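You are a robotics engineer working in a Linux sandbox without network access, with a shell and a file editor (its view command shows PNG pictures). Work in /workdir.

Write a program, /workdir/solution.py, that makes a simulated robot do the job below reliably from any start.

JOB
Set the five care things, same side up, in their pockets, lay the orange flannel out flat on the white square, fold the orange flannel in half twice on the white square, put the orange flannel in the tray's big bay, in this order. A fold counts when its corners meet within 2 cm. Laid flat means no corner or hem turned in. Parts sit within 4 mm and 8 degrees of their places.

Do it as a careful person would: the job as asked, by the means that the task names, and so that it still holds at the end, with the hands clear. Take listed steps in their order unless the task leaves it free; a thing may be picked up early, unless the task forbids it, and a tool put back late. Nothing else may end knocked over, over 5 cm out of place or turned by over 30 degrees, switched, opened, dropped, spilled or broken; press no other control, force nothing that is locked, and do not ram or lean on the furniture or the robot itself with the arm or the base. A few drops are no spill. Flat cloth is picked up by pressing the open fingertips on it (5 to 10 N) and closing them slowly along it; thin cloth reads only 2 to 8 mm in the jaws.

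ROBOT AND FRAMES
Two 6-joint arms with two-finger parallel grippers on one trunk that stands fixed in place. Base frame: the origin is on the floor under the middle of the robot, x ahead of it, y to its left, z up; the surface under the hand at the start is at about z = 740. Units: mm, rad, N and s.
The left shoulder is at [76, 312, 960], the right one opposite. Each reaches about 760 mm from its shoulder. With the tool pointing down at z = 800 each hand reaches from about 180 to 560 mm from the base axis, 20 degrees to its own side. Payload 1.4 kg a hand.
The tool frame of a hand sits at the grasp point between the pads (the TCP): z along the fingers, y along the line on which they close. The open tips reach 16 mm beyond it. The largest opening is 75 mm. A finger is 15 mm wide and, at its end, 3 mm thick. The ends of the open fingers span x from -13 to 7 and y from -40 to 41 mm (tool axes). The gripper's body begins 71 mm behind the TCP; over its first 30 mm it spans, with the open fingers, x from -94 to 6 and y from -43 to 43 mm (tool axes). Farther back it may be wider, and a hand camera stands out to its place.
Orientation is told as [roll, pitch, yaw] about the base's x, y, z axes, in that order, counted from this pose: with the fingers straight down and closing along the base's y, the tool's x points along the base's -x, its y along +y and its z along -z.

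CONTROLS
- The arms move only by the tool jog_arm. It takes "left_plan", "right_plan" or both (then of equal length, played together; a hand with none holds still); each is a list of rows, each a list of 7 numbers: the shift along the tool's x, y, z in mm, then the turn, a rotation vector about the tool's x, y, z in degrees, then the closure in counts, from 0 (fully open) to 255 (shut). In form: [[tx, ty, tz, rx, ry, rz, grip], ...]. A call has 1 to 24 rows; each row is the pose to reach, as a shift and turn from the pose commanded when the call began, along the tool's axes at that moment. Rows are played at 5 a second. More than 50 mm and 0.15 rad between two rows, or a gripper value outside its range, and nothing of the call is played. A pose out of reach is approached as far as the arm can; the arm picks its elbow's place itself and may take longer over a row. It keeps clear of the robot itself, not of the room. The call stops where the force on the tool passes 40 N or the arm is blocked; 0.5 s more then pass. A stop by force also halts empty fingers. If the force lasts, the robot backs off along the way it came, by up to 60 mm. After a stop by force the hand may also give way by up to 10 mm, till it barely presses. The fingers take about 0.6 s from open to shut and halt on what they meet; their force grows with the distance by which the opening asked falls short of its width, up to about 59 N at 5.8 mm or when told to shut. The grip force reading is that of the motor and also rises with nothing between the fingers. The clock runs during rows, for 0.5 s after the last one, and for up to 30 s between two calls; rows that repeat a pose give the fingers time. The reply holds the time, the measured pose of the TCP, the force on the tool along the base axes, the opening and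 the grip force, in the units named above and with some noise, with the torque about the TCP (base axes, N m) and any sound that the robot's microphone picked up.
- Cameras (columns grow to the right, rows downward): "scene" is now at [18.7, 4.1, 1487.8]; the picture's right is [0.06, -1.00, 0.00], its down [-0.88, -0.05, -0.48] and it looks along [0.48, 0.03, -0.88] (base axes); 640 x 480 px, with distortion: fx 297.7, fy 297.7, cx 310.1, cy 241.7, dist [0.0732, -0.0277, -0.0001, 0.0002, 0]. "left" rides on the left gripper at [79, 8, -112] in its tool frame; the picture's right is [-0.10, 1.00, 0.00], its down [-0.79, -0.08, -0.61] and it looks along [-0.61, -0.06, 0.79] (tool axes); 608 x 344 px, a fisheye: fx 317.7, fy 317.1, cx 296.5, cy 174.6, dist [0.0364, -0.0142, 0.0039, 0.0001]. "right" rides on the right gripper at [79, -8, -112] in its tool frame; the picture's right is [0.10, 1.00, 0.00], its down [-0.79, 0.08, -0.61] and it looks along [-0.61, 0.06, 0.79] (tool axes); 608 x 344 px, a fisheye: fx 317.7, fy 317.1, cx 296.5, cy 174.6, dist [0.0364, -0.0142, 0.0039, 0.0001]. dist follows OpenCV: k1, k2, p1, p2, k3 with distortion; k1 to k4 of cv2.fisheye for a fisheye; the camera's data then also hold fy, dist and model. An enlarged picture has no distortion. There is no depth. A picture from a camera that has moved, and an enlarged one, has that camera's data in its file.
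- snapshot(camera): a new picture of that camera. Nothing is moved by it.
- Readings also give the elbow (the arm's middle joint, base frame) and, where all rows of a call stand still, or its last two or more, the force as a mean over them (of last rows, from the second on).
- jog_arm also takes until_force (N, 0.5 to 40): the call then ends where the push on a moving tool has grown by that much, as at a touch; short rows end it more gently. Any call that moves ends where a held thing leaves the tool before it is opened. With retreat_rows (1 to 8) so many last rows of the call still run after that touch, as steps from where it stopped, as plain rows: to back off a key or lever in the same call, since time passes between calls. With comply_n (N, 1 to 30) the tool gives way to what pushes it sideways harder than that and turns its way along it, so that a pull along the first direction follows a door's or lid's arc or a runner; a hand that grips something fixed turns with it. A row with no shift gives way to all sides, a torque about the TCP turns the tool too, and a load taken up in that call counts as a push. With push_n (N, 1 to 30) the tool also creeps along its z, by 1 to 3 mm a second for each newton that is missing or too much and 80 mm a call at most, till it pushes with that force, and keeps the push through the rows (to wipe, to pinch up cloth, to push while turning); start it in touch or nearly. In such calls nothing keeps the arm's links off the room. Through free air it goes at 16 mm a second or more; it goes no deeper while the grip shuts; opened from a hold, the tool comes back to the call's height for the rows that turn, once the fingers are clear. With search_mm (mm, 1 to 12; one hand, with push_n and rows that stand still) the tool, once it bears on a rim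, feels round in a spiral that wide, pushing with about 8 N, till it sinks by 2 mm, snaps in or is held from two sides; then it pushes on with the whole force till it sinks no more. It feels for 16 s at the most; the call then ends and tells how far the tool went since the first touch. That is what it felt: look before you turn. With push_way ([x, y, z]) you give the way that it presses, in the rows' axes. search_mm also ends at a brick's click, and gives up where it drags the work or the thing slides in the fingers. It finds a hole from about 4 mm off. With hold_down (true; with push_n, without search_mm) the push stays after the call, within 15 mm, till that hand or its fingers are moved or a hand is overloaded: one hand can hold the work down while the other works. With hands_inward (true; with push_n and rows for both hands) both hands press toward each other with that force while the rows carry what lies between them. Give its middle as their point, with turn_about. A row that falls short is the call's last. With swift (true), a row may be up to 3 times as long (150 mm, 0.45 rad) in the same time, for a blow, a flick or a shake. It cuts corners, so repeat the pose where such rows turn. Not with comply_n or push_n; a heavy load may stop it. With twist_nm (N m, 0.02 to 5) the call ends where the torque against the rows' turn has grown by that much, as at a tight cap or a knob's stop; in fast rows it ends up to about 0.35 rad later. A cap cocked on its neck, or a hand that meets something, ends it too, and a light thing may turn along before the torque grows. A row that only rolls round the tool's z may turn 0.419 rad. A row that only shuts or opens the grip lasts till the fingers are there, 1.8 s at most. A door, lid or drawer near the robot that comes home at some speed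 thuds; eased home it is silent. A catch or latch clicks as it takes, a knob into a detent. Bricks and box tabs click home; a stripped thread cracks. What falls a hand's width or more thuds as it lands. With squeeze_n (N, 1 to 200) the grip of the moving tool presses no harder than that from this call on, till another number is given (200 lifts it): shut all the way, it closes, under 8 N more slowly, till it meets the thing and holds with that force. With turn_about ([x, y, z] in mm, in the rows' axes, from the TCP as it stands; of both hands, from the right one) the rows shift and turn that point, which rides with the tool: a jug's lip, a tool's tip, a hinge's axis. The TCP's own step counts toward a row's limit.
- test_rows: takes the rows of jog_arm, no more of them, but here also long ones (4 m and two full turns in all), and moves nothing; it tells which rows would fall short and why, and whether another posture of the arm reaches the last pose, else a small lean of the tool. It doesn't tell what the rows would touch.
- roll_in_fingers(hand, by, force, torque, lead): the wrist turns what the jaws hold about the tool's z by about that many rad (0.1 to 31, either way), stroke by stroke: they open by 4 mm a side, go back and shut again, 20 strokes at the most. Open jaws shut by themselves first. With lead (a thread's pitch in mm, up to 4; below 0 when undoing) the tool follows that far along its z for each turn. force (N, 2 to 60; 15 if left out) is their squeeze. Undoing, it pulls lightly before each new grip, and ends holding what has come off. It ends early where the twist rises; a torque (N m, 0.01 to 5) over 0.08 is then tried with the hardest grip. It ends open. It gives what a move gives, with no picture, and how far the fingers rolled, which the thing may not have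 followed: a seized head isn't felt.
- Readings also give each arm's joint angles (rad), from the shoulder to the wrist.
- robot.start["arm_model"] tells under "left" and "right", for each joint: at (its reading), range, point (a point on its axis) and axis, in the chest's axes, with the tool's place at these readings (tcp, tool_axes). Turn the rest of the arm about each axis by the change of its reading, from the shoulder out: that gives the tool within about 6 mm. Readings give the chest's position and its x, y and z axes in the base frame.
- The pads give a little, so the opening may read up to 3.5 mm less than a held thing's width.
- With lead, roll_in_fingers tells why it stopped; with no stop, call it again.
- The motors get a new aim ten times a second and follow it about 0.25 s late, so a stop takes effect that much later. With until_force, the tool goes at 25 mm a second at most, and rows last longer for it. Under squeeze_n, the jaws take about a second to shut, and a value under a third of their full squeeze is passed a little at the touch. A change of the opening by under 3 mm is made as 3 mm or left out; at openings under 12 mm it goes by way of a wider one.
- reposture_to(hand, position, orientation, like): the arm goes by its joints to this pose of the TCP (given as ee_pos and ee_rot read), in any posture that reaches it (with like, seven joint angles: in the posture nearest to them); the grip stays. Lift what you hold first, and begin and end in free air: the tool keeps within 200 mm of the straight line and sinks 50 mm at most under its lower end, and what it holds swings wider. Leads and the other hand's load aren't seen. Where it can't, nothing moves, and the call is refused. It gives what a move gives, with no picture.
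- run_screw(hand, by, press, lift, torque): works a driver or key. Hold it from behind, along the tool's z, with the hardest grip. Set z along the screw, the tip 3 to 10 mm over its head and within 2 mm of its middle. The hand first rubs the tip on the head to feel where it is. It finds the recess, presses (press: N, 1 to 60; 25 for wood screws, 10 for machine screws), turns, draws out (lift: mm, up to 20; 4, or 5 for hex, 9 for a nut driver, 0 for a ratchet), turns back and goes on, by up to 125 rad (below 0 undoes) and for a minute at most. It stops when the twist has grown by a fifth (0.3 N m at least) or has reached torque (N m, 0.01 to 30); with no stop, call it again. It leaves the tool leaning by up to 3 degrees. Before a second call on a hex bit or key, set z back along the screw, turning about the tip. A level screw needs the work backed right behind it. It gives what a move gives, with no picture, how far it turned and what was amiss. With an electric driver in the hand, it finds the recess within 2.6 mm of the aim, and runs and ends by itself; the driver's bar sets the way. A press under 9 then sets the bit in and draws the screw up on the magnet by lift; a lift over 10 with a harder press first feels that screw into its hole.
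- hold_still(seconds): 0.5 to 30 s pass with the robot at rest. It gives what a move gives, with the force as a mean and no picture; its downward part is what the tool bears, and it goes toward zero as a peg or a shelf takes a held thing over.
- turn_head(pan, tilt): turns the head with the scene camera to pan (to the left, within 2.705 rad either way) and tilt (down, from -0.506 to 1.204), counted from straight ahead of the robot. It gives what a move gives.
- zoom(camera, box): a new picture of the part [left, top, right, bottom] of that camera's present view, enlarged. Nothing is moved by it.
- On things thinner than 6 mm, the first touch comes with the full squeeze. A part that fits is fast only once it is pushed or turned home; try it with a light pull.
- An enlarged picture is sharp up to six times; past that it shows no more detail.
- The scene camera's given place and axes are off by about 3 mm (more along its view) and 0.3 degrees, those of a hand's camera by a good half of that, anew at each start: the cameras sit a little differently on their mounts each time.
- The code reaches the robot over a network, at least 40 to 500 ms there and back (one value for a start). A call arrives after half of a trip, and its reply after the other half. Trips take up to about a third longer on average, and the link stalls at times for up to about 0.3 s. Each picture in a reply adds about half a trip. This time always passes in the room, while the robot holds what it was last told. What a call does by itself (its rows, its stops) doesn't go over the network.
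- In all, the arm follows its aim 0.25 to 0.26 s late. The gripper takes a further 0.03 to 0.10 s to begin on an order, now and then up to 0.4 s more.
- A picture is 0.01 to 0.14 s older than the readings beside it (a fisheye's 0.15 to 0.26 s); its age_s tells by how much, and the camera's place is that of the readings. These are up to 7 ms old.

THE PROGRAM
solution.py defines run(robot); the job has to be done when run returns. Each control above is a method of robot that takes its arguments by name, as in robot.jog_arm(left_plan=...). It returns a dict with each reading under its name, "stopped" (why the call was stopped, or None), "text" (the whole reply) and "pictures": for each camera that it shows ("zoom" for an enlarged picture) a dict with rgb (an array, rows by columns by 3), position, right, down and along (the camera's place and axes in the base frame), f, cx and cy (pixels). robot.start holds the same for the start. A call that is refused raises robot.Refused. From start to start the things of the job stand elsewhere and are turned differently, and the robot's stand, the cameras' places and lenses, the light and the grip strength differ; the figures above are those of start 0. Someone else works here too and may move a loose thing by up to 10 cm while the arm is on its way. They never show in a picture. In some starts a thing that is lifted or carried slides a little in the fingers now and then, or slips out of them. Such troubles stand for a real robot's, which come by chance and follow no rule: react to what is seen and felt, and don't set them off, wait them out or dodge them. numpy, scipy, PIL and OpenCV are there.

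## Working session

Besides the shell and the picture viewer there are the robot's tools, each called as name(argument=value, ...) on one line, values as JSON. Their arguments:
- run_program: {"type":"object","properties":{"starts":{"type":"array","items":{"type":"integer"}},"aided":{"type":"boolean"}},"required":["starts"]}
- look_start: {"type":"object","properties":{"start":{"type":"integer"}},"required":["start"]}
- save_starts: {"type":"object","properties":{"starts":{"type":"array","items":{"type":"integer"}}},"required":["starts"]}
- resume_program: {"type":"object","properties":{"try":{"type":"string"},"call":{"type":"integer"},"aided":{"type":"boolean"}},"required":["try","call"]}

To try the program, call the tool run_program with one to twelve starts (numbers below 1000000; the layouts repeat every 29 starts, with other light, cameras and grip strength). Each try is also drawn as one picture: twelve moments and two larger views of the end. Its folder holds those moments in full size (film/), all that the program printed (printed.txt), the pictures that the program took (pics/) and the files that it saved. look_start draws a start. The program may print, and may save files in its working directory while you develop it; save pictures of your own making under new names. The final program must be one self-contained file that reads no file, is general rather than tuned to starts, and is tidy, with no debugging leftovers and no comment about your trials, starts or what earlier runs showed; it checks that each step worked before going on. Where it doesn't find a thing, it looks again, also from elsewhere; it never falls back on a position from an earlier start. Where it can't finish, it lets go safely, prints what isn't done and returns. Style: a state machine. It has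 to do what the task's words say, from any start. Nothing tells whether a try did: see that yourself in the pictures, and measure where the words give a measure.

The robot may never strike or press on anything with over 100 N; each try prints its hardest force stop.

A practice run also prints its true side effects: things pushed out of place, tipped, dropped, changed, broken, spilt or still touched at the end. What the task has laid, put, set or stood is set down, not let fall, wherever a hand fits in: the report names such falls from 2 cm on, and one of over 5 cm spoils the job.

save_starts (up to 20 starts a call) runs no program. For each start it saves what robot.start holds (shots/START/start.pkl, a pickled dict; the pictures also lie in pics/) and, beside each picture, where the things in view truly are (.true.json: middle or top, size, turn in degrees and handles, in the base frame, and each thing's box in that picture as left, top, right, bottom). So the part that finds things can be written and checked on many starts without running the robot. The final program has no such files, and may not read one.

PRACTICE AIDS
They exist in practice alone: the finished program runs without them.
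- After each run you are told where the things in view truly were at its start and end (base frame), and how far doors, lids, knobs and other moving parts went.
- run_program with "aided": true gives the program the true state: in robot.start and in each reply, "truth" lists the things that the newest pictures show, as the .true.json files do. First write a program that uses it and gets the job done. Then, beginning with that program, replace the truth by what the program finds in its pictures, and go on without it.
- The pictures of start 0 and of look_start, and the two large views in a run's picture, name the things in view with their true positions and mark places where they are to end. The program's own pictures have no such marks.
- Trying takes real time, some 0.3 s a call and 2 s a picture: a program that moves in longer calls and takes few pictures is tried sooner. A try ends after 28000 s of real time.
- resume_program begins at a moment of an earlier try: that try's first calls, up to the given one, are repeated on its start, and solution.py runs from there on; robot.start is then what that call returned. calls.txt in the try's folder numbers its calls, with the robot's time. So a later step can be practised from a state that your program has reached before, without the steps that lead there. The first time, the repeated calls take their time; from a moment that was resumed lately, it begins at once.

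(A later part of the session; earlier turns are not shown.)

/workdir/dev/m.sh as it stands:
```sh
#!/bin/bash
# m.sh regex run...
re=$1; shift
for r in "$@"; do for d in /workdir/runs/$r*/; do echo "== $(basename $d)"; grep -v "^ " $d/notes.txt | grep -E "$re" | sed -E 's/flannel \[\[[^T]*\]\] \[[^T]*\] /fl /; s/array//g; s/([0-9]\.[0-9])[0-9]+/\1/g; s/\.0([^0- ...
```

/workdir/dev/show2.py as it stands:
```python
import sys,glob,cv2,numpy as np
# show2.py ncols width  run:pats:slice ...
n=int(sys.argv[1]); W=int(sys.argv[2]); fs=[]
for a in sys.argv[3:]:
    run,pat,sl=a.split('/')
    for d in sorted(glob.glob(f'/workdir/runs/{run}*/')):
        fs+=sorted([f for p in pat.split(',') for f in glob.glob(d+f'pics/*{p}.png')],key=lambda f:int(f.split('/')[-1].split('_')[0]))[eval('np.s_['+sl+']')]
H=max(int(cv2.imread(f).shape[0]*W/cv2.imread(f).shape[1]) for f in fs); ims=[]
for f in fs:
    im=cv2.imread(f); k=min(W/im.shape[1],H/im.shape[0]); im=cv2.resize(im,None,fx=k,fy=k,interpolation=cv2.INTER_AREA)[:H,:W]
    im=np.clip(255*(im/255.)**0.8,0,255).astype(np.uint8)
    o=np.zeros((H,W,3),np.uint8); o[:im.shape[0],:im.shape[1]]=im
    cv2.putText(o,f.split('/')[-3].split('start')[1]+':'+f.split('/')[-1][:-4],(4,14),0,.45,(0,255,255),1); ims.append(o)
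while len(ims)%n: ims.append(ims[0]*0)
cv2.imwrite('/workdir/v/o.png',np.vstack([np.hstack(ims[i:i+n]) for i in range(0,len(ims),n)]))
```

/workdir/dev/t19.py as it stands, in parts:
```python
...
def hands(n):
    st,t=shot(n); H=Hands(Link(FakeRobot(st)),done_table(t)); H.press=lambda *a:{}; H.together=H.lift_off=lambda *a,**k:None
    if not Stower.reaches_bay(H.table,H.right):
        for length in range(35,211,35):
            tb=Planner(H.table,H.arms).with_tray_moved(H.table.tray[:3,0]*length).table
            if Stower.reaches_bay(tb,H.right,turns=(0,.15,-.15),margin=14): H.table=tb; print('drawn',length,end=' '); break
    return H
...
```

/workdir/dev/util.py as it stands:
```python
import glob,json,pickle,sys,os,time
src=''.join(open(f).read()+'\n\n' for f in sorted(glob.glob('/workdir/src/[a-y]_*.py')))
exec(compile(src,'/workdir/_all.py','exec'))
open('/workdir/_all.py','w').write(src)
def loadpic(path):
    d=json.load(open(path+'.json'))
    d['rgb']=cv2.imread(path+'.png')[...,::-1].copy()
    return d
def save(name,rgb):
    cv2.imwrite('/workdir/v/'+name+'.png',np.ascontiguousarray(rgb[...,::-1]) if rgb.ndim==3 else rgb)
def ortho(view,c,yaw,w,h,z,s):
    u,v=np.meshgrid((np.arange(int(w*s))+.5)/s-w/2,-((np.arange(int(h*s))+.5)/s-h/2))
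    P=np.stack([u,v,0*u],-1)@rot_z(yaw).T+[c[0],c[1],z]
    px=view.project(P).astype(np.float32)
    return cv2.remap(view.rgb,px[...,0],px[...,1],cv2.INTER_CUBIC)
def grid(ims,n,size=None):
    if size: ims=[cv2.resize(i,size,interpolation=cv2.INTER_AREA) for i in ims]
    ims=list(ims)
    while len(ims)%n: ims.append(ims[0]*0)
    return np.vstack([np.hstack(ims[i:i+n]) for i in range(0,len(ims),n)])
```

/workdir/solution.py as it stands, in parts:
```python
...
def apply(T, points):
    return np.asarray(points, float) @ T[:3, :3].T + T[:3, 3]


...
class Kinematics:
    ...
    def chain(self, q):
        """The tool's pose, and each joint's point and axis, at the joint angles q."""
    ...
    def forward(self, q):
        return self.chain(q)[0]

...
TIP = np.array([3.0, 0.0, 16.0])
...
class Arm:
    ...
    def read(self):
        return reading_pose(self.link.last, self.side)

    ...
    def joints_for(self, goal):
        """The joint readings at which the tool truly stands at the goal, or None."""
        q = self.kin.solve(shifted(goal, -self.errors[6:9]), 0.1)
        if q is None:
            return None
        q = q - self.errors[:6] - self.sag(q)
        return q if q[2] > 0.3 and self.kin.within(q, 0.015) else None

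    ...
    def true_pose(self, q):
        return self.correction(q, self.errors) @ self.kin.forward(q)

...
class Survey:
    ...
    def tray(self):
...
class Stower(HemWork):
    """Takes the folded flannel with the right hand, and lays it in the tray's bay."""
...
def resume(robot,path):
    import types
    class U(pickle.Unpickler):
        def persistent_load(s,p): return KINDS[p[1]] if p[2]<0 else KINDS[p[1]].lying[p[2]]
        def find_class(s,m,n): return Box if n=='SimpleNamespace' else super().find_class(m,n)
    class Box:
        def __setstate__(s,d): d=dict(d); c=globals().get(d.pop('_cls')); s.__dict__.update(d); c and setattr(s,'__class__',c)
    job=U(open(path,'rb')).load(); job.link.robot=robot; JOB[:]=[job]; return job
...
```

View /workdir/v/o.png

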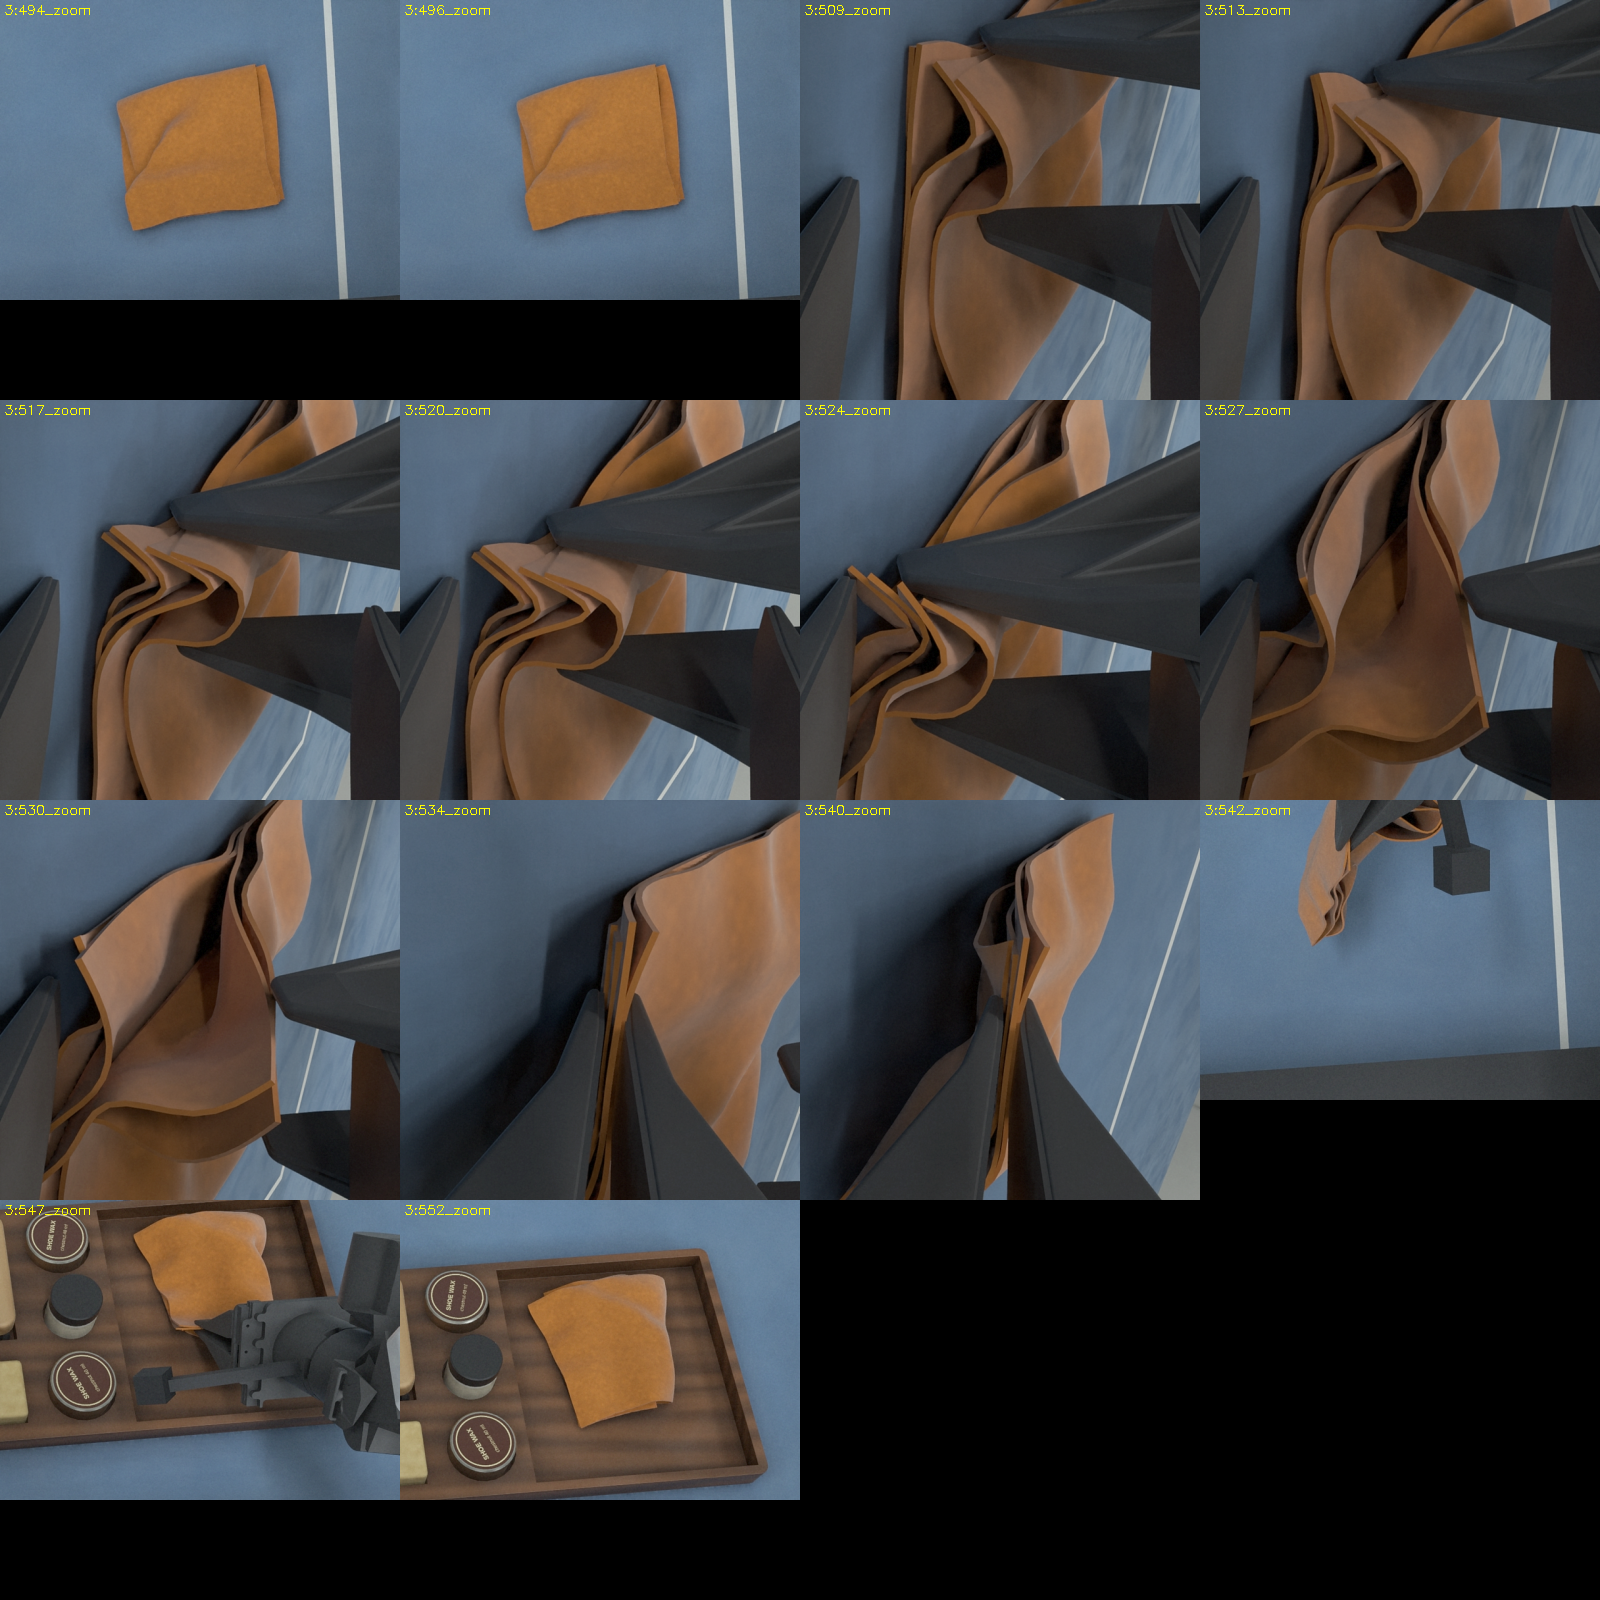

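```bash
cd /workdir; cat dev/calls.py; python3 dev/calls.py 145_start3 20 57 right; cat runs/145*/calls.txt | tail -60 | cut -c1-100 | awk 'NR%4==0'; ls -la --time-style=full-iso runs/145*/pics | awk '{print $7,$9}' | grep png | sed -n '1p;5p;10p;20p;30p;$p'
```

```text
import pickle,sys,glob,numpy as np
np.set_printoptions(suppress=True,linewidth=200)
run,a,b=sys.argv[1],int(sys.argv[2]),int(sys.argv[3]); sides=sys.argv[4:] or ['left']
st,LOG,_=pickle.load(open(glob.glob(f'/workdir/runs/{run}/')[0]+'log.pkl','rb'))
for i,(n,k,r) in list(enumerate(LOG,1))[a-1:b]:
    if 'left_ee_pos' not in r: print(i,n); continue
    for s in sides:
        print(i,n,s[0],len(k.get(s+'_plan',[])),{x:y for x,y in k.items() if 'plan' not in x and x in('push_n','until_force')},np.round(r[s+'_ee_pos']),np.degrees(r[s+'_ee_rot']).round(),np.round(r[s+'_contact_force']),r[s+'_opening'],r['stopped'] or '')
20 jog_arm r 0 {} [304.  39. 786.] [67.  1.  8.] [ 0. -1.  2.] 57.8 
21 snapshot
22 snapshot
23 zoom
24 jog_arm r 7 {'push_n': 2} [302.  50. 786.] [68.  1.  8.] [ 2. -3.  2.] 57.7 
25 snapshot
26 zoom
27 jog_arm r 9 {'push_n': 2} [298.  70. 786.] [67.  1.  8.] [-1. -8.  4.] 57.9 
28 snapshot
29 zoom
30 jog_arm r 0 {} [300.  74. 789.] [67.  1.  7.] [1. 0. 2.] 58.0 
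31 snapshot
32 zoom
33 jog_arm r 5 {'push_n': 2} [296.  79. 786.] [67.  1.  8.] [ 1. -8.  5.] 57.5 
34 snapshot
35 zoom
36 jog_arm r 9 {} [297.  73. 766.] [59.  2.  7.] [-1.  1. -0.] 7.7 
37 jog_arm r 3 {} [297.  74. 768.] [59.  1.  8.] [0. 0. 1.] 3.7 
38 snapshot
39 zoom
40 jog_arm r 0 {} [297.  74. 769.] [59.  1.  8.] [-0. -0.  2.] 3.7 
41 reposture_to r 0 {} [297.  74. 769.] [59.  1.  8.] [ 0. -0.  2.] 3.7 
42 jog_arm r 7 {} [295.  81. 799.] [58.  1.  7.] [ 1.  1. -1.] 3.6 
43 snapshot
44 snapshot
45 zoom
46 jog_arm r 16 {} [288. 142. 956.] [36.  2.  6.] [-0.  0. -1.] 3.6 
47 zoom
48 jog_arm r 24 {} [ 450. -282.  952.] [ 34.   3. -88.] [-1.  0.  0.] 3.5 
49 jog_arm r 2 {} [ 450. -282.  952.] [ 34.   3. -88.] [-0.  1. -0.] 3.5 
50 jog_arm r 24 {} [ 356. -285.  795.] [ 45.   3. -89.] [1. 1. 2.] 3.5 
51 jog_arm r 13 {} [ 348. -286.  782.] [ 41.   3. -89.] [ 1. -1.  4.] 3.7 
52 zoom
53 jog_arm r 10 {} [ 312. -291.  824.] [ 36.   2. -90.] [ 1.  0. -0.] 22.6 
54 jog_arm r 15 {} [ 231. -567.  951.] [  2.  -2. -37.] [-0.  2. -0.] 22.6 
55 reposture_to r 0 {} [ 232. -567.  954.] [  2.  -2. -37.] [-1.  2. -1.] 22.6 
56 snapshot
57 zoom
439 920.7 s snapshot
443 928.5 s snapshot
447 936.9 s jog_arm
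451 946.2 s snapshot
455 954.8 s snapshot
459 963.3 s snapshot
463 966.4 s snapshot
467 970.0 s zoom
471 974.6 s jog_arm
475 979.9 s jog_arm
479 987.1 s reposture_to
483 990.1 s zoom
487 1001.3 s jog_arm
491 1013.2 s jog_arm
495 1018.6 s zoom
00:00:00.000000000 494_zoom.png
00:00:00.000000000 507_right.png
00:00:00.000000000 513_zoom.png
00:00:00.000000000 529_right.png
00:00:00.000000000 552_zoom.png
00:00:00.000000000 552_zoom.png
```

```bash
cd /workdir; grep -n "LIFT =\|TOW =\|FLAP\|ASIDE" runs/139*/solution.py | head -20; dev/m.sh 'snap|flannel|TROUBLE|beneath|shut' 139 140; python3 dev/show2.py 4 400 139/zoom/-4: 140/zoom/-4:
```

```text
2261:    TOW = ((175, 122), (145, 105), (118, 93), (90, 78), (60, 57), (30, 32), (0, 6))
2400:    GAPS, BACK, FLAP = (56, 43, 36), 30.0, 20.0
2435:        scoop.slide(level(scoop.tip) + along * ((flannel.corners[1] - scoop.tip) @ along - self.FLAP) + way * 8)
2444:        crease = flannel.reach_from(flannel.corners[2] - along * self.FLAP, way)
2450:            crease = flannel.reach_from(flannel.corners[2] - along * self.FLAP, way)
2514:    LIFT = ((8, 40, 0.6), (35, 90, 0.8), (60, 135, 1.0), (60, 190, 1.0))
2515:    TOW = ((66, 190, 1.0), (66, 135, 1.0), (62, 112, 1.0), (42, 92, 0.9), (16, 66, 0.8), (-14, 38, 0.8), (-34, 18, 0.8), (-46, 11, 0.8))
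== 139_start6
[2] fl 126 TRUE2 max 12 rel [3,-8] [2,-11] [1,-9] at [259,135,741]
[31] snap TRUE2 max 14 rel [3,-8] [0,-11] [-2,-11] at [257,144,741]
[33] shut right 3.1 49.7
[37] beneath 1 3.1
[41] snap TRUE [[344,97],[287,169],[274,170],[269,172]]
[46] snap TRUE [[326,-291],[302,-180],[305,-171],[313,-168]]
[51] fl 132 TRUE [[326,-291],[297,-175],[292,-171],[292,-172]]
== 140_start6
[2] fl 126 TRUE2 max 12 rel [3,-8] [2,-11] [1,-9] at [259,135,741]
[11] fl 126 TRUE2 max 19 rel [9,1] [14,1] [16,4] at [388,166,741]
<run_path>.Trouble: the flannel's hems did not rise
```

View /workdir/v/o.png

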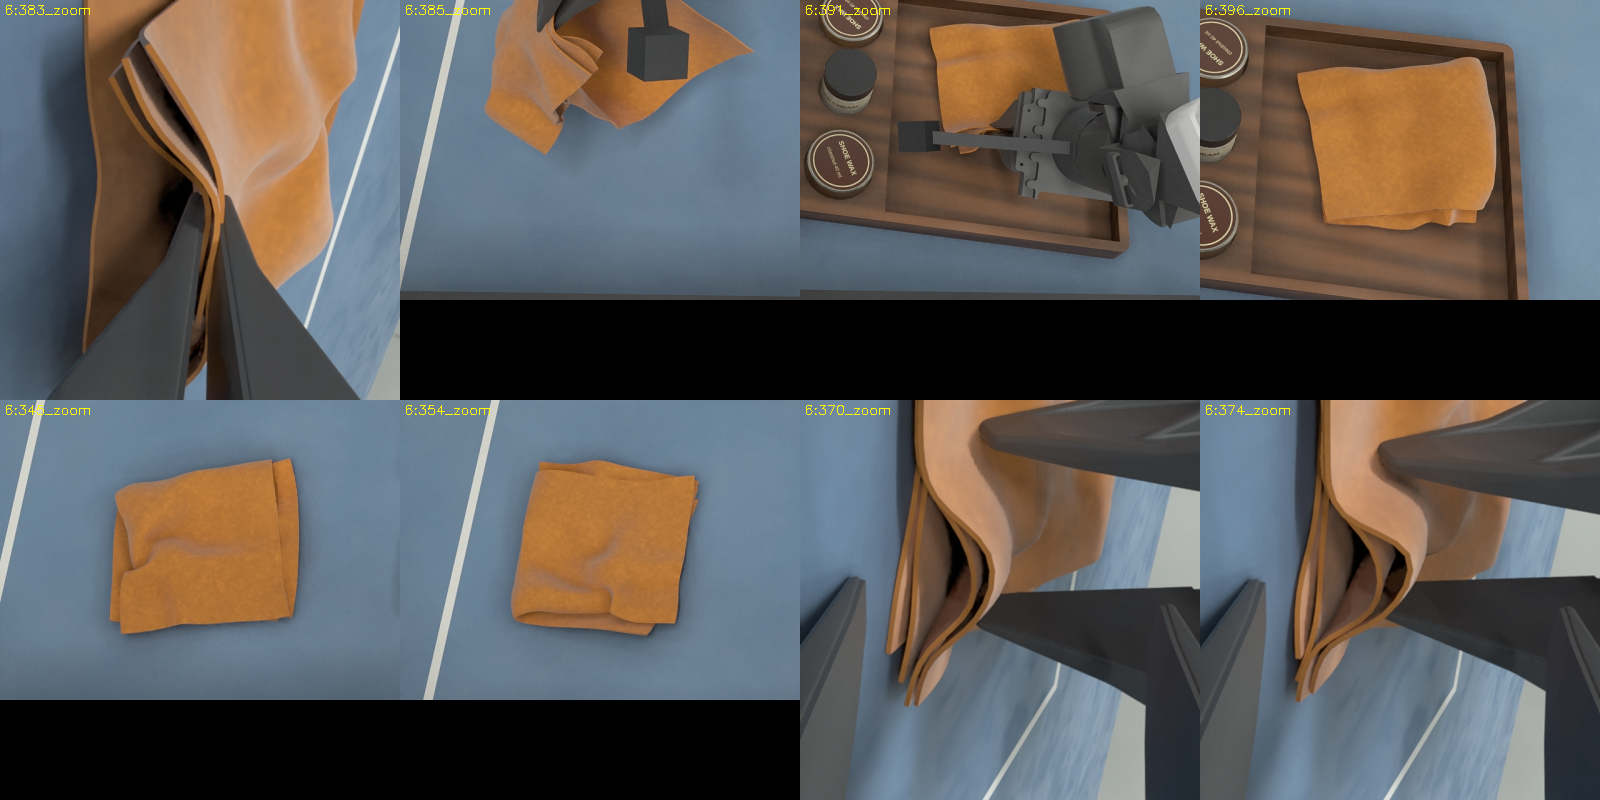

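```bash
cd /workdir; python3 - <<'E'
import pickle,numpy as np
np.set_printoptions(suppress=True,precision=1,linewidth=200)
st,LOG,_=pickle.load(open('runs/145_start3/log.pkl','rb'))
for i in (49,50,51,53):
    n,k,r=LOG[i-1]; print(i,r['text'][:300].replace('\n',' | ')); print(np.array(k['right_plan'])[::3]); print(r['right_joint angles'])
E
```

```text
49 time_s: 1001.3 | left_ee_pos: [230.8, 556.2, 957.2] | left_ee_rot: [-0.044, 0.037, 0.541] | left_contact_force: [-0.5, -0.4, -0.2] | left_mean force: [0.23, 0.02, 0.28] | left_ft_torque: [0.02, -0.04, 0.0] | left_opening: 30.5 | left_grasp_force: 0.0 | left_joint angles: [-0.941, 0.342, 0.0, 1.52, 1.33, 1.545, -0.4
[[  0.   0.   0.   0.   0.   0. 255.]]
[-0.117, -0.002, 0.0, 2.112, 0.449, 1.452, 1.478]
50 time_s: 1006.8 | left_ee_pos: [230.7, 556.2, 957.2] | left_ee_rot: [-0.044, 0.039, 0.541] | left_contact_force: [0.1, 0.1, -0.5] | left_ft_torque: [-0.05, -0.02, -0.02] | left_opening: 30.5 | left_grasp_force: 0.0 | left_joint angles: [-0.941, 0.342, 0.0, 1.52, 1.33, 1.545, -0.401] | left_elbow: [124.0, 388.2, 1208
[[  -0.4   -4.5    6.7    0.    -0.     0.   255. ]
 [  -1.7  -17.8   26.7    0.    -0.     0.   255. ]
 [  -2.7  -33.5   40.3    0.    -0.    -0.   255. ]
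 [  -3.7  -50.5   50.6   -0.    -0.    -0.   255. ]
 [  -4.7  -75.    55.4   -3.5    0.1   -0.1  255. ]
 [  -5.7 -100.    60.1   -7.     0.2   -0.3  255. ]
 [  -6.8 -126.    64.9  -10.4    0.2   -0.5  255. ]
 [  -7.8 -150.9   69.3  -11.6    0.2   -0.6  255. ]]
[-0.197, 0.283, 0.0, 2.951, -0.86, 1.391, 1.454]
51 time_s: 1010.2 | left_ee_pos: [230.7, 556.2, 957.2] | left_ee_rot: [-0.044, 0.039, 0.541] | left_contact_force: [-0.6, 0.3, -0.5] | left_mean force: [0.15, 0.23, 0.09] | left_ft_torque: [-0.05, -0.01, -0.03] | left_opening: 30.5 | left_grasp_force: 0.0 | left_joint angles: [-0.941, 0.342, 0.0, 1.52, 1.33, 1.545, -0
[[ -0.3  -8.3  -0.3  -0.   -0.   -0.  255. ]
 [ -0.7 -23.    0.6   3.4  -0.1   0.2 255. ]
 [ -1.1 -35.    1.    6.9  -0.2   0.3 255. ]
 [ -1.3 -41.7   0.7  10.3  -0.3   0.5 255. ]
 [ -1.3 -43.9   0.6  11.5  -0.3   0.5 255. ]]
[-0.209, 0.307, 0.0, 2.922, -0.777, 1.384, 1.433]
53 time_s: 1013.2 | left_ee_pos: [230.7, 556.2, 957.2] | left_ee_rot: [-0.044, 0.039, 0.541] | left_contact_force: [1.3, -0.7, -0.3] | left_ft_torque: [0.04, 0.02, -0.02] | left_opening: 30.5 | left_grasp_force: 0.2 | left_joint angles: [-0.941, 0.342, 0.0, 1.522, 1.33, 1.545, -0.4] | left_elbow: [124.0, 388.2, 1208.9
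[[  0.2   2.3  -3.3   0.   -0.    0.  227.8]
 [  0.6   7.4 -10.7   0.   -0.    0.  180.2]
 [  0.5   5.7 -22.2   0.   -0.    0.  180.2]
 [  1.   11.3 -58.5   0.   -0.    0.  180.2]]
[-0.251, -0.218, 0.0, 2.953, -0.211, 1.395, 1.393]
```

```bash
cd /workdir; python3 - <<'E'
import pickle,numpy as np
np.set_printoptions(suppress=True,precision=1,linewidth=200)
st,LOG,_=pickle.load(open('runs/145_start3/log.pkl','rb'))
for i in (50,51):
    n,k,r=LOG[i-1]; print(i,r['text'][420:].replace('\n',' | '))
print([ (j['range']) for j in st['arm_model']['right']['joints']] if 'arm_model' in st else st.keys())
E
cat src/b_kin.py; grep -n "PLATFORM" src/*.py; grep -n "def clearance" -A32 src/g_plan.py; grep -n "def hand_points" -B6 -A16 src/*.py
```

```text
50 _ft_torque: [-0.04, 0.06, 0.03] | right_opening: 3.5 | right_grasp_force: 46.9 | right_joint angles: [-0.197, 0.283, 0.0, 2.951, -0.86, 1.391, 1.454] | right_elbow: [152.0, -318.2, 1214.0] | right joints allow a turn about the tool's z of: [0.524, -3.665] | chest position: [-0.0, -0.1, 959.9] | chest axes: [[1.0, 0.0, 0.0], [0.0, 1.0, 0.0], [0.0, 0.0, 1.0]] | head pan, tilt: [-0.077, 1.201]
51 ontact_force: [1.2, -0.7, 3.5] | right_mean force: [1.14, 0.59, 3.71] | right_ft_torque: [-0.02, -0.2, 0.06] | right_opening: 3.7 | right_grasp_force: 47.4 | right_joint angles: [-0.209, 0.307, 0.0, 2.922, -0.777, 1.384, 1.433] | right_elbow: [157.1, -321.0, 1212.2] | right joints allow a turn about the tool's z of: [0.524, -3.84] | chest position: [-0.0, -0.1, 959.9] | chest axes: [[1.0, 0.0, 0.0], [0.0, 1.0, -0.0001], [0.0, 0.0001, 1.0]] | head pan, tilt: [-0.077, 1.201]
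class Kinematics:
    """One arm's chain of six turning joints, in the base frame."""

    def __init__(self, start, side):
        model = start["arm_model"][side]
        self.used = [i for i, axis in enumerate(model["axis"]) if np.linalg.norm(axis) > 0.5]
        u, _, vt = np.linalg.svd(np.array(start["chest axes"], float).T)
        chest = pose(u @ vt, start["chest position"])
        self.at = np.array(model["at"])[self.used]
        self.range = np.array(model["range"])[self.used]
        self.points = apply(chest, np.array(model["point"])[self.used])
        self.axes = np.array([unit(a) for a in np.array(model["axis"])[self.used]]) @ chest[:3, :3].T
        u, _, vt = np.linalg.svd(np.array(model["tool_axes"], float).T)
        self.home = chest @ pose(u @ vt, model["tcp"])
        self.foot = self.points[0, :2]
        self.wrist = self.points[4] + self.axes[4] * ((self.points[5] - self.points[4]) @ self.axes[4])
        self.wrist_sense = np.sign(self.axes[1] @ np.cross(self.axes[4], self.axes[5]))

    def chain(self, q):
        """The tool's pose, and each joint's point and axis, at the joint angles q."""
        T, points, axes = np.eye(4), [], []
        for angle, point, axis in zip(q - self.at, self.points, self.axes):
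            points.append(apply(T, point))
            axes.append(T[:3, :3] @ axis)
            R = rot(axis * angle)
            T = T @ pose(R, point - R @ point)
        return T @ self.home, np.array(points), np.array(axes)

    def forward(self, q):
        return self.chain(q)[0]

    def jacobian(self, q):
        T, points, axes = self.chain(q)
        return T, np.hstack([np.cross(axes, T[:3, 3] - points), axes]).T

    def solve(self, goal, excess=0.0):
        """The joint angles that reach the pose with the elbow up, or None. The second to fourth
        joints are parallel, and the last two meet in the wrist."""
        (a1, n, a3, a4, a5, a6), (p1, p2, p3, p4) = self.axes, self.points[:4]
        move = goal @ inverse(self.home)
        wrist = apply(move, self.wrist)
        d1 = angle_about(a1, self.wrist - p1, wrist - p1)
        back = rot(-a1 * d1)
        R, wrist = back @ move[:3, :3], p1 + back @ (wrist - p1)
        d5 = (math.asin(np.clip(n @ R @ a6, -1, 1)) - math.asin(n @ a6)) * self.wrist_sense
        R5 = rot(a5 * d5)
        pitch = angle_about(n, R5 @ a6, R @ a6)
        Rn = rot(n * pitch)
        d6 = angle_about(a6, a5, R5.T @ Rn.T @ R @ a5)
        span = wrist - Rn @ (self.wrist - p4) - p2
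        upper, fore = p3 - p2, p4 - p3
        cosine = (span @ span - upper @ upper - fore @ fore) / (2 * math.sqrt((upper @ upper) * (fore @ fore)))
        if abs(cosine) > 1:
            return None
        bend = math.acos(cosine) - angle_about(n, upper, fore)
        d2 = angle_about(n, upper + rot(n * bend) @ fore, span)
        q = self.at + [d1, d2, bend * (n @ a3), (pitch - d2 - bend) * (n @ a4), d5, d6]
        middle = self.range.mean(1)
        q = middle + wrap(q - middle)
        return q if self.within(q, -excess) else None

    def within(self, q, margin):
        return (q > self.range[:, 0] + margin).all() and (q < self.range[:, 1] - margin).all()


def angle_about(axis, a, b):
    """The turn about the axis that takes a toward b."""
    cross = (a[1] * b[2] - a[2] * b[1], a[2] * b[0] - a[0] * b[2], a[0] * b[1] - a[1] * b[0])
    return math.atan2(axis @ cross, a @ b - (a @ axis) * (b @ axis))


def reading_pose(reply, side):
    R = Rotation.from_euler("xyz", reply[side + "_ee_rot"]).as_matrix() @ TOOL_DOWN
    return pose(R, reply[side + "_ee_pos"])


def tool_axes(yaw, tilt=0.0, lean=0.0):
    """Fingers down, turned by yaw, then pointed forward by tilt and to the left by lean."""
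    return rot_z(yaw) @ rot([lean, 0, 0]) @ rot([0, -tilt, 0]) @ TOOL_DOWN
src/g_plan.py:2:PLATFORM_EDGE, PLATFORM_TOP = 160.0, 895.0
src/g_plan.py:57:        yield points[..., 0] - PLATFORM_EDGE, PLATFORM_TOP
src/l_scoop.py:14:    if q is None or np.linalg.norm(np.maximum(arm.kin.chain(q)[1][3, ::2] - [PLATFORM_EDGE, PLATFORM_TOP], 0)) < 58:
59:    def clearance(self, points, *skip):
60-        """How far the nearest of the points is from the table and all solids."""
61-        gaps = [np.maximum(beside, points[:, 2] - top).min() for beside, top in self.solids(points, skip)]
62-        return min(points[:, 2].min() - TABLE, *gaps)
63-
64-    def room(self, points, *skip):
65-        """How far the nearest of the points is, sideways, from all solids."""
66-        return min(beside.min() for beside, _ in self.solids(points, skip))
67-
68-    def lifts(self, points, margin, *skip):
69-        """By how much each set of points has to be raised to clear everything by the margin."""
70-        lifts = [np.where(beside < margin + 4, top - points[..., 2], -np.inf).max(-1)
71-                 for beside, top in self.solids(points, skip)]
72-        return np.max(lifts + [TABLE - points[..., 2].min(-1)], 0) + margin
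73-
74-
75-class Grasp:
76-    """A way to hold a thing: the jaws close across one of its two level axes and are tilted about it."""
77-
78-    TILTS = (0.0, 0.12, -0.12, 0.24, -0.24, 0.36, -0.36, 0.46, 0.54, 0.62, 0.7, 0.77, 0.84)
79-    SPARE_TO_TAKE, SPARE_TO_LEAVE, BACK = 21.0, 9.0, 45.0
80-
81-    def __init__(self, kind, across, tilt, height=None, turns=(0.0, math.pi)):
82-        self.kind, self.across, self.tilt, self.turns = kind, across, tilt, np.array(turns)
83-        self.width, self.height = kind.size[across], height or kind.grip
84-        self.key = (id(kind), across, tilt, self.height, turns)
85-
86-    @classmethod
87-    def pairs(cls, kind, after):
88-        """The grasps to take a thing with, each with the same hold as it is when the thing is left.
89-        One that lies on its side is set upright by tilting the jaws through a right angle."""
90-        if after is not kind:
91-            return [(cls(kind, 0, sense * tilt, turns=(turn,)), cls(after, kind.across, sense * (tilt - math.pi / 2), after.height / 2))
src/g_plan.py-5-                     + [[x, y, z] for x in (-85, -5) for y in (-40, 40) for z in (-130, -170)], float)
src/g_plan.py-6-FINGER_SKIN = np.array([[x, y, z] for z, back, thick in ((16, -2, 3), (8, -8, 4), (0, -14, 5), (-12, -22, 9),
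src/g_plan.py-7-                                                        (-25, -31, 14), (-45, -46, 20))
src/g_plan.py-8-                        for x in (6.5, (6.5 + back) / 2, back) for y in (0, thick)], float)
src/g_plan.py-9-
src/g_plan.py-10-
src/g_plan.py:11:def hand_points(opening, half_width=60.0):
src/g_plan.py-12-    finger = FINGER_SKIN + [0, opening / 2, 0]
src/g_plan.py-13-    return np.vstack([finger, finger * [1, -1, 1], np.clip(HAND_BODY, [-200, -half_width, -200], [200, half_width, 0])])
src/g_plan.py-14-
src/g_plan.py-15-
src/g_plan.py-16-class Thing:
src/g_plan.py-17-    """One care thing: its kind, its pose, the pocket that it sits in, if any, and whether it was well seen."""
src/g_plan.py-18-
src/g_plan.py-19-    def __init__(self, kind, T, pocket=None, sure=False):
src/g_plan.py-20-        self.kind, self.T, self.pocket, self.sure = kind, T, pocket, sure
src/g_plan.py-21-
src/g_plan.py-22-    def covers(self, point, margin=0.0):
src/g_plan.py-23-        return plan_distance(apply(inverse(self.T), point), self.kind.size, self.kind.corner) < margin
src/g_plan.py-24-
src/g_plan.py-25-
src/g_plan.py-26-class Table:
src/g_plan.py-27-    """What is known to lie on the table."""Traceback (most recent call last):
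  File "<stdin>", line 6, in <module>
KeyError: 'joints'
```

```bash
cd /workdir; cat dev/data.py | head -30; cat > /tmp/t.py <<'E'
import numpy as np
np.set_printoptions(suppress=True,precision=2,linewidth=200)
exec(open('/workdir/solution.py').read())
j=resume(None,'/workdir/runs/141_start3/ck_spin.pkl'); R=j.hands.right
print(j.table.tray[:3,3], R.errors, R.kin.range.T)
side,tow=Stower.tow(j.table,R,26)
for T in tow:
    q=R.joints_for(T); print(side,apply(T,TIP),T[:3,2],q,R.kin.forward(q)[:3,3],R.kin.chain(q)[1][3:].ravel())
for q in ([-0.197, 0.283, 2.951, -0.86, 1.391, 1.454],[-0.209, 0.307, 2.922, -0.777, 1.384, 1.433]):
    q=np.array(q); print(R.kin.forward(q)[:3,3],apply(R.true_pose(q),TIP),R.kin.chain(q)[1][1:].ravel())
E
python3 /tmp/t.py
```

```text
exec(open('/workdir/dev/util.py').read())
def shot(n):
    st=pickle.load(open(f'/workdir/shots/{n}/start.pkl','rb'))
    t=json.load(open(glob.glob(f'/workdir/shots/{n}/pics/*scene.true.json')[0]))['things']
    return st,t
def tr(t,key): return [x for x in t if key in x['name'] and 'goal' not in x['name'] and ('bay' not in x['name'] or key=='bay')]
def runlog(run):
    d=glob.glob(f'/workdir/runs/{run}/')[0]
    st,LOG,extra=pickle.load(open(d+'log.pkl','rb'))
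    fs=sorted(glob.glob(d+'pics/*.png'),key=lambda f:int(os.path.basename(f).split('_')[0]))
    fs=[f for f in fs if not os.path.basename(f).startswith('000_')]
    n=sum(len(r.get('pictures') or {}) for _,_,r in LOG); fs=fs[len(fs)-n:]
    out=[];k=0;last=st
    for name,args,rec in LOG:
        if 'left_ee_pos' in rec: last=rec
        for c,p in (rec.get('pictures') or {}).items():
            p=dict(p); p['rgb']=cv2.imread(fs[k])[...,::-1].copy(); k+=1
            out.append(dict(cam=c,args=args,pic=p,truth=rec.get('truth'),last=last,file=fs[k-1]))
    return st,out
KEY={'tin':TIN,'jar':JAR,'brush':BRUSH,'eraser':ERASER}
class FakeRobot:
    def __init__(s,st): s.start=st
def true_table(t):
    x=tr(t,'tray')[0]; tb=Table(flat_pose(*x['centre'][:2],math.radians(x['yaw'])),flat_pose(*tr(t,'square')[0]['top'][:2],0))
    for k,kind in KEY.items():
        for x in tr(t,k): tb.things.append(Thing(kind,flat_pose(*x['centre'][:2],math.radians(x['yaw']))))
    c=np.array(tr(t,'orange')[0]['own_corners'],np.float32)[:,:2]; (cx,cy),(w,h),a=cv2.minAreaRect(c.copy())
    tb.cloth=(flat_pose(cx,cy,math.radians(a)),(w+6,h+6,18))
    return tb
def fake_arms(st):
[ 379.47 -242.41  740.  ] [ 0.01  0.    0.01  0.01  0.05 -0.03  2.88  3.19  2.6  -3.05  0.81  3.14  0.   -0.   -0.  ] [[-2.58 -1.54  0.03 -1.54  0.03 -2.06]
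 [ 3.02  2.06  3.05  1.54  3.11  2.06]]
-1 [ 461.18 -281.5   935.81] [ 0.54  0.01 -0.84] [-0.11  0.    2.1   0.45  1.46  1.5 ] [ 455.35 -282.86  955.8 ] [ 320.8  -329.83 1152.03  394.45 -338.25 1112.78  381.76 -332.91 1061.66]
-1 [ 461.18 -281.5   895.81] [ 0.54  0.01 -0.84] [-0.11  0.06  2.2   0.28  1.46  1.5 ] [ 455.84 -282.92  915.64] [ 321.29 -329.89 1111.88  394.95 -338.31 1072.63  382.26 -332.97 1021.5 ]
-1 [ 447.18 -281.66  865.81] [ 0.54  0.01 -0.84] [-0.12  0.08  2.33  0.14  1.46  1.49] [ 442.25 -283.09  885.44] [ 307.71 -329.8  1081.68  381.31 -338.65 1042.41  368.64 -333.12  991.3 ]
-1 [ 419.09 -281.97  836.93] [ 0.62  0.01 -0.78] [-0.14  0.04  2.6  -0.19  1.43  1.48] [ 412.98 -283.46  855.78] [ 259.6  -328.47 1037.48  336.47 -339.42 1005.74  329.06 -333.51  953.65]
-1 [ 388.99 -282.31  807.05] [ 0.7   0.01 -0.72] [-0.17  0.13  2.85 -0.62  1.4   1.47] [ 381.71 -283.91  824.63] [ 211.24 -326.53  990.02  290.42 -340.39  966.04  288.34 -333.97  913.52]
-1 [ 359.   -282.65  779.05] [ 0.7   0.01 -0.72] [-0.2   0.3   2.98 -0.92  1.38  1.45] [ 352.05 -284.37  795.88] [ 181.94 -325.32  961.37  260.59 -341.6   937.15  258.6  -334.34  884.74]
-1 [ 341.1  -282.85  759.93] [ 0.62  0.01 -0.78] [-0.21  0.32  2.97 -0.84  1.39  1.43] [ 336.04 -284.58  777.22] [ 183.29 -326.27  959.08  259.06 -342.36  926.87  251.91 -334.44  875.01]
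-1 [ 331.18 -282.96  751.81] [ 0.54  0.01 -0.84] [-0.2   0.27  2.93 -0.64  1.41  1.42] [ 327.93 -284.63  769.64] [ 193.96 -327.68  966.    266.3  -342.6   926.25  254.02 -334.4   875.41]
[ 355.27 -285.    795.07] [ 361.85 -283.38  777.99] [  79.47 -304.05  959.9   151.75 -318.51 1213.45  188.1  -325.76  963.95  266.38 -341.45  938.22  263.36 -334.41  885.83]
[ 348.45 -286.07  781.58] [ 353.64 -284.16  764.07] [  79.42 -304.28  959.9   157.45 -320.87 1211.61  194.94 -328.81  962.3   270.83 -344.97  930.42  263.93 -336.81  878.57]
```

```bash
cd /workdir; cat dev/t21.py; sed -n 26,58p src/g_plan.py; grep -n "BAY_" src/d_shapes.py
```

```text
exec(open('/workdir/dev/data.py').read())
import sys,time
def note(*a): pass
for n in eval(sys.argv[1]):
    t0=time.process_time(); st,t=shot(n); tb=true_table(t); A=fake_arms(st); R=A[1]
    ok=[Stower.reaches_bay(tb,R,aside=a,**o) for a in (0,26) for o in (dict(margin=5),{},dict(turns=(0,.15,-.15),margin=14))]
    out=[n,tb.tray[:2,3].round(),round(math.degrees(yaw_of(tb.tray))),''.join('x' if k else '.' for k in ok)]
    if not ok[1]:
        d=Planner(tb,A).draw_tray(lambda after:Stower.reaches_bay(after.table,R,turns=(0,.15,-.15),margin=14))
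        out+=[d and (d.arm.side,(d.outcome-tb.tray)[:2,3].round())]
    else: out+=[Stower.tow(tb,R)[0]]
    print(*out,round(time.process_time()-t0))
class Table:
    """What is known to lie on the table."""

    def __init__(self, tray, square):
        self.tray, self.square, self.things = tray, square, []
        self.cloth, self.bay_empty, self.mishaps = None, True, []

    def pocket_pose(self, pocket):
        return self.tray @ pose(np.eye(3), [*pocket, POCKET_FLOOR])

    def free_pockets(self, kind):
        return [p for p in kind.pockets if all(thing.pocket != p for thing in self.things)]

    def move_tray(self, tray):
        for thing in self.things:
            thing.T = tray @ inverse(self.tray) @ thing.T if thing.pocket else thing.T
        self.tray = tray

    def on_tray(self, point):
        return plan_distance(apply(inverse(self.tray), point), TRAY_SIZE, 8) < 0

    def solids(self, points, skip):
        """For each solid on the table but the skipped ones: how far the points are beside it, and its top."""
        blocks = [(thing.T, thing.kind.size, thing.kind.corner) for thing in self.things if thing not in skip]
        for T, size, corner in blocks + ([] if self.cloth is None or "cloth" in skip else [(*self.cloth, 0.0)]):
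            yield plan_distance((points - T[:3, 3]) @ rot_z(yaw_of(T)), size, corner), T[2, 3] + size[2]
        if "tray" not in skip:
            local = apply(inverse(self.tray), points)
            outside = plan_distance(local, TRAY_SIZE, 8)
            yield np.maximum(outside, -plan_distance(local - BAY_CENTRE, BAY_SIZE, 0)), TABLE + TRAY_TOP
            yield outside, TABLE + BAY_FLOOR
        yield points[..., 0] - PLATFORM_EDGE, PLATFORM_TOP

80:TRAY_SIZE, TRAY_TOP, POCKET_FLOOR, BAY_FLOOR = (332.0, 220.0), 22.0, 9.5, 5.0
83:BAY_CENTRE, BAY_SIZE = np.array([-66.0, 0.0, 0.0]), (184.0, 204.0)
87:             + box_edges(BAY_CENTRE[0], 0, TRAY_TOP, *BAY_SIZE, BRIGHT)).flipped()
```

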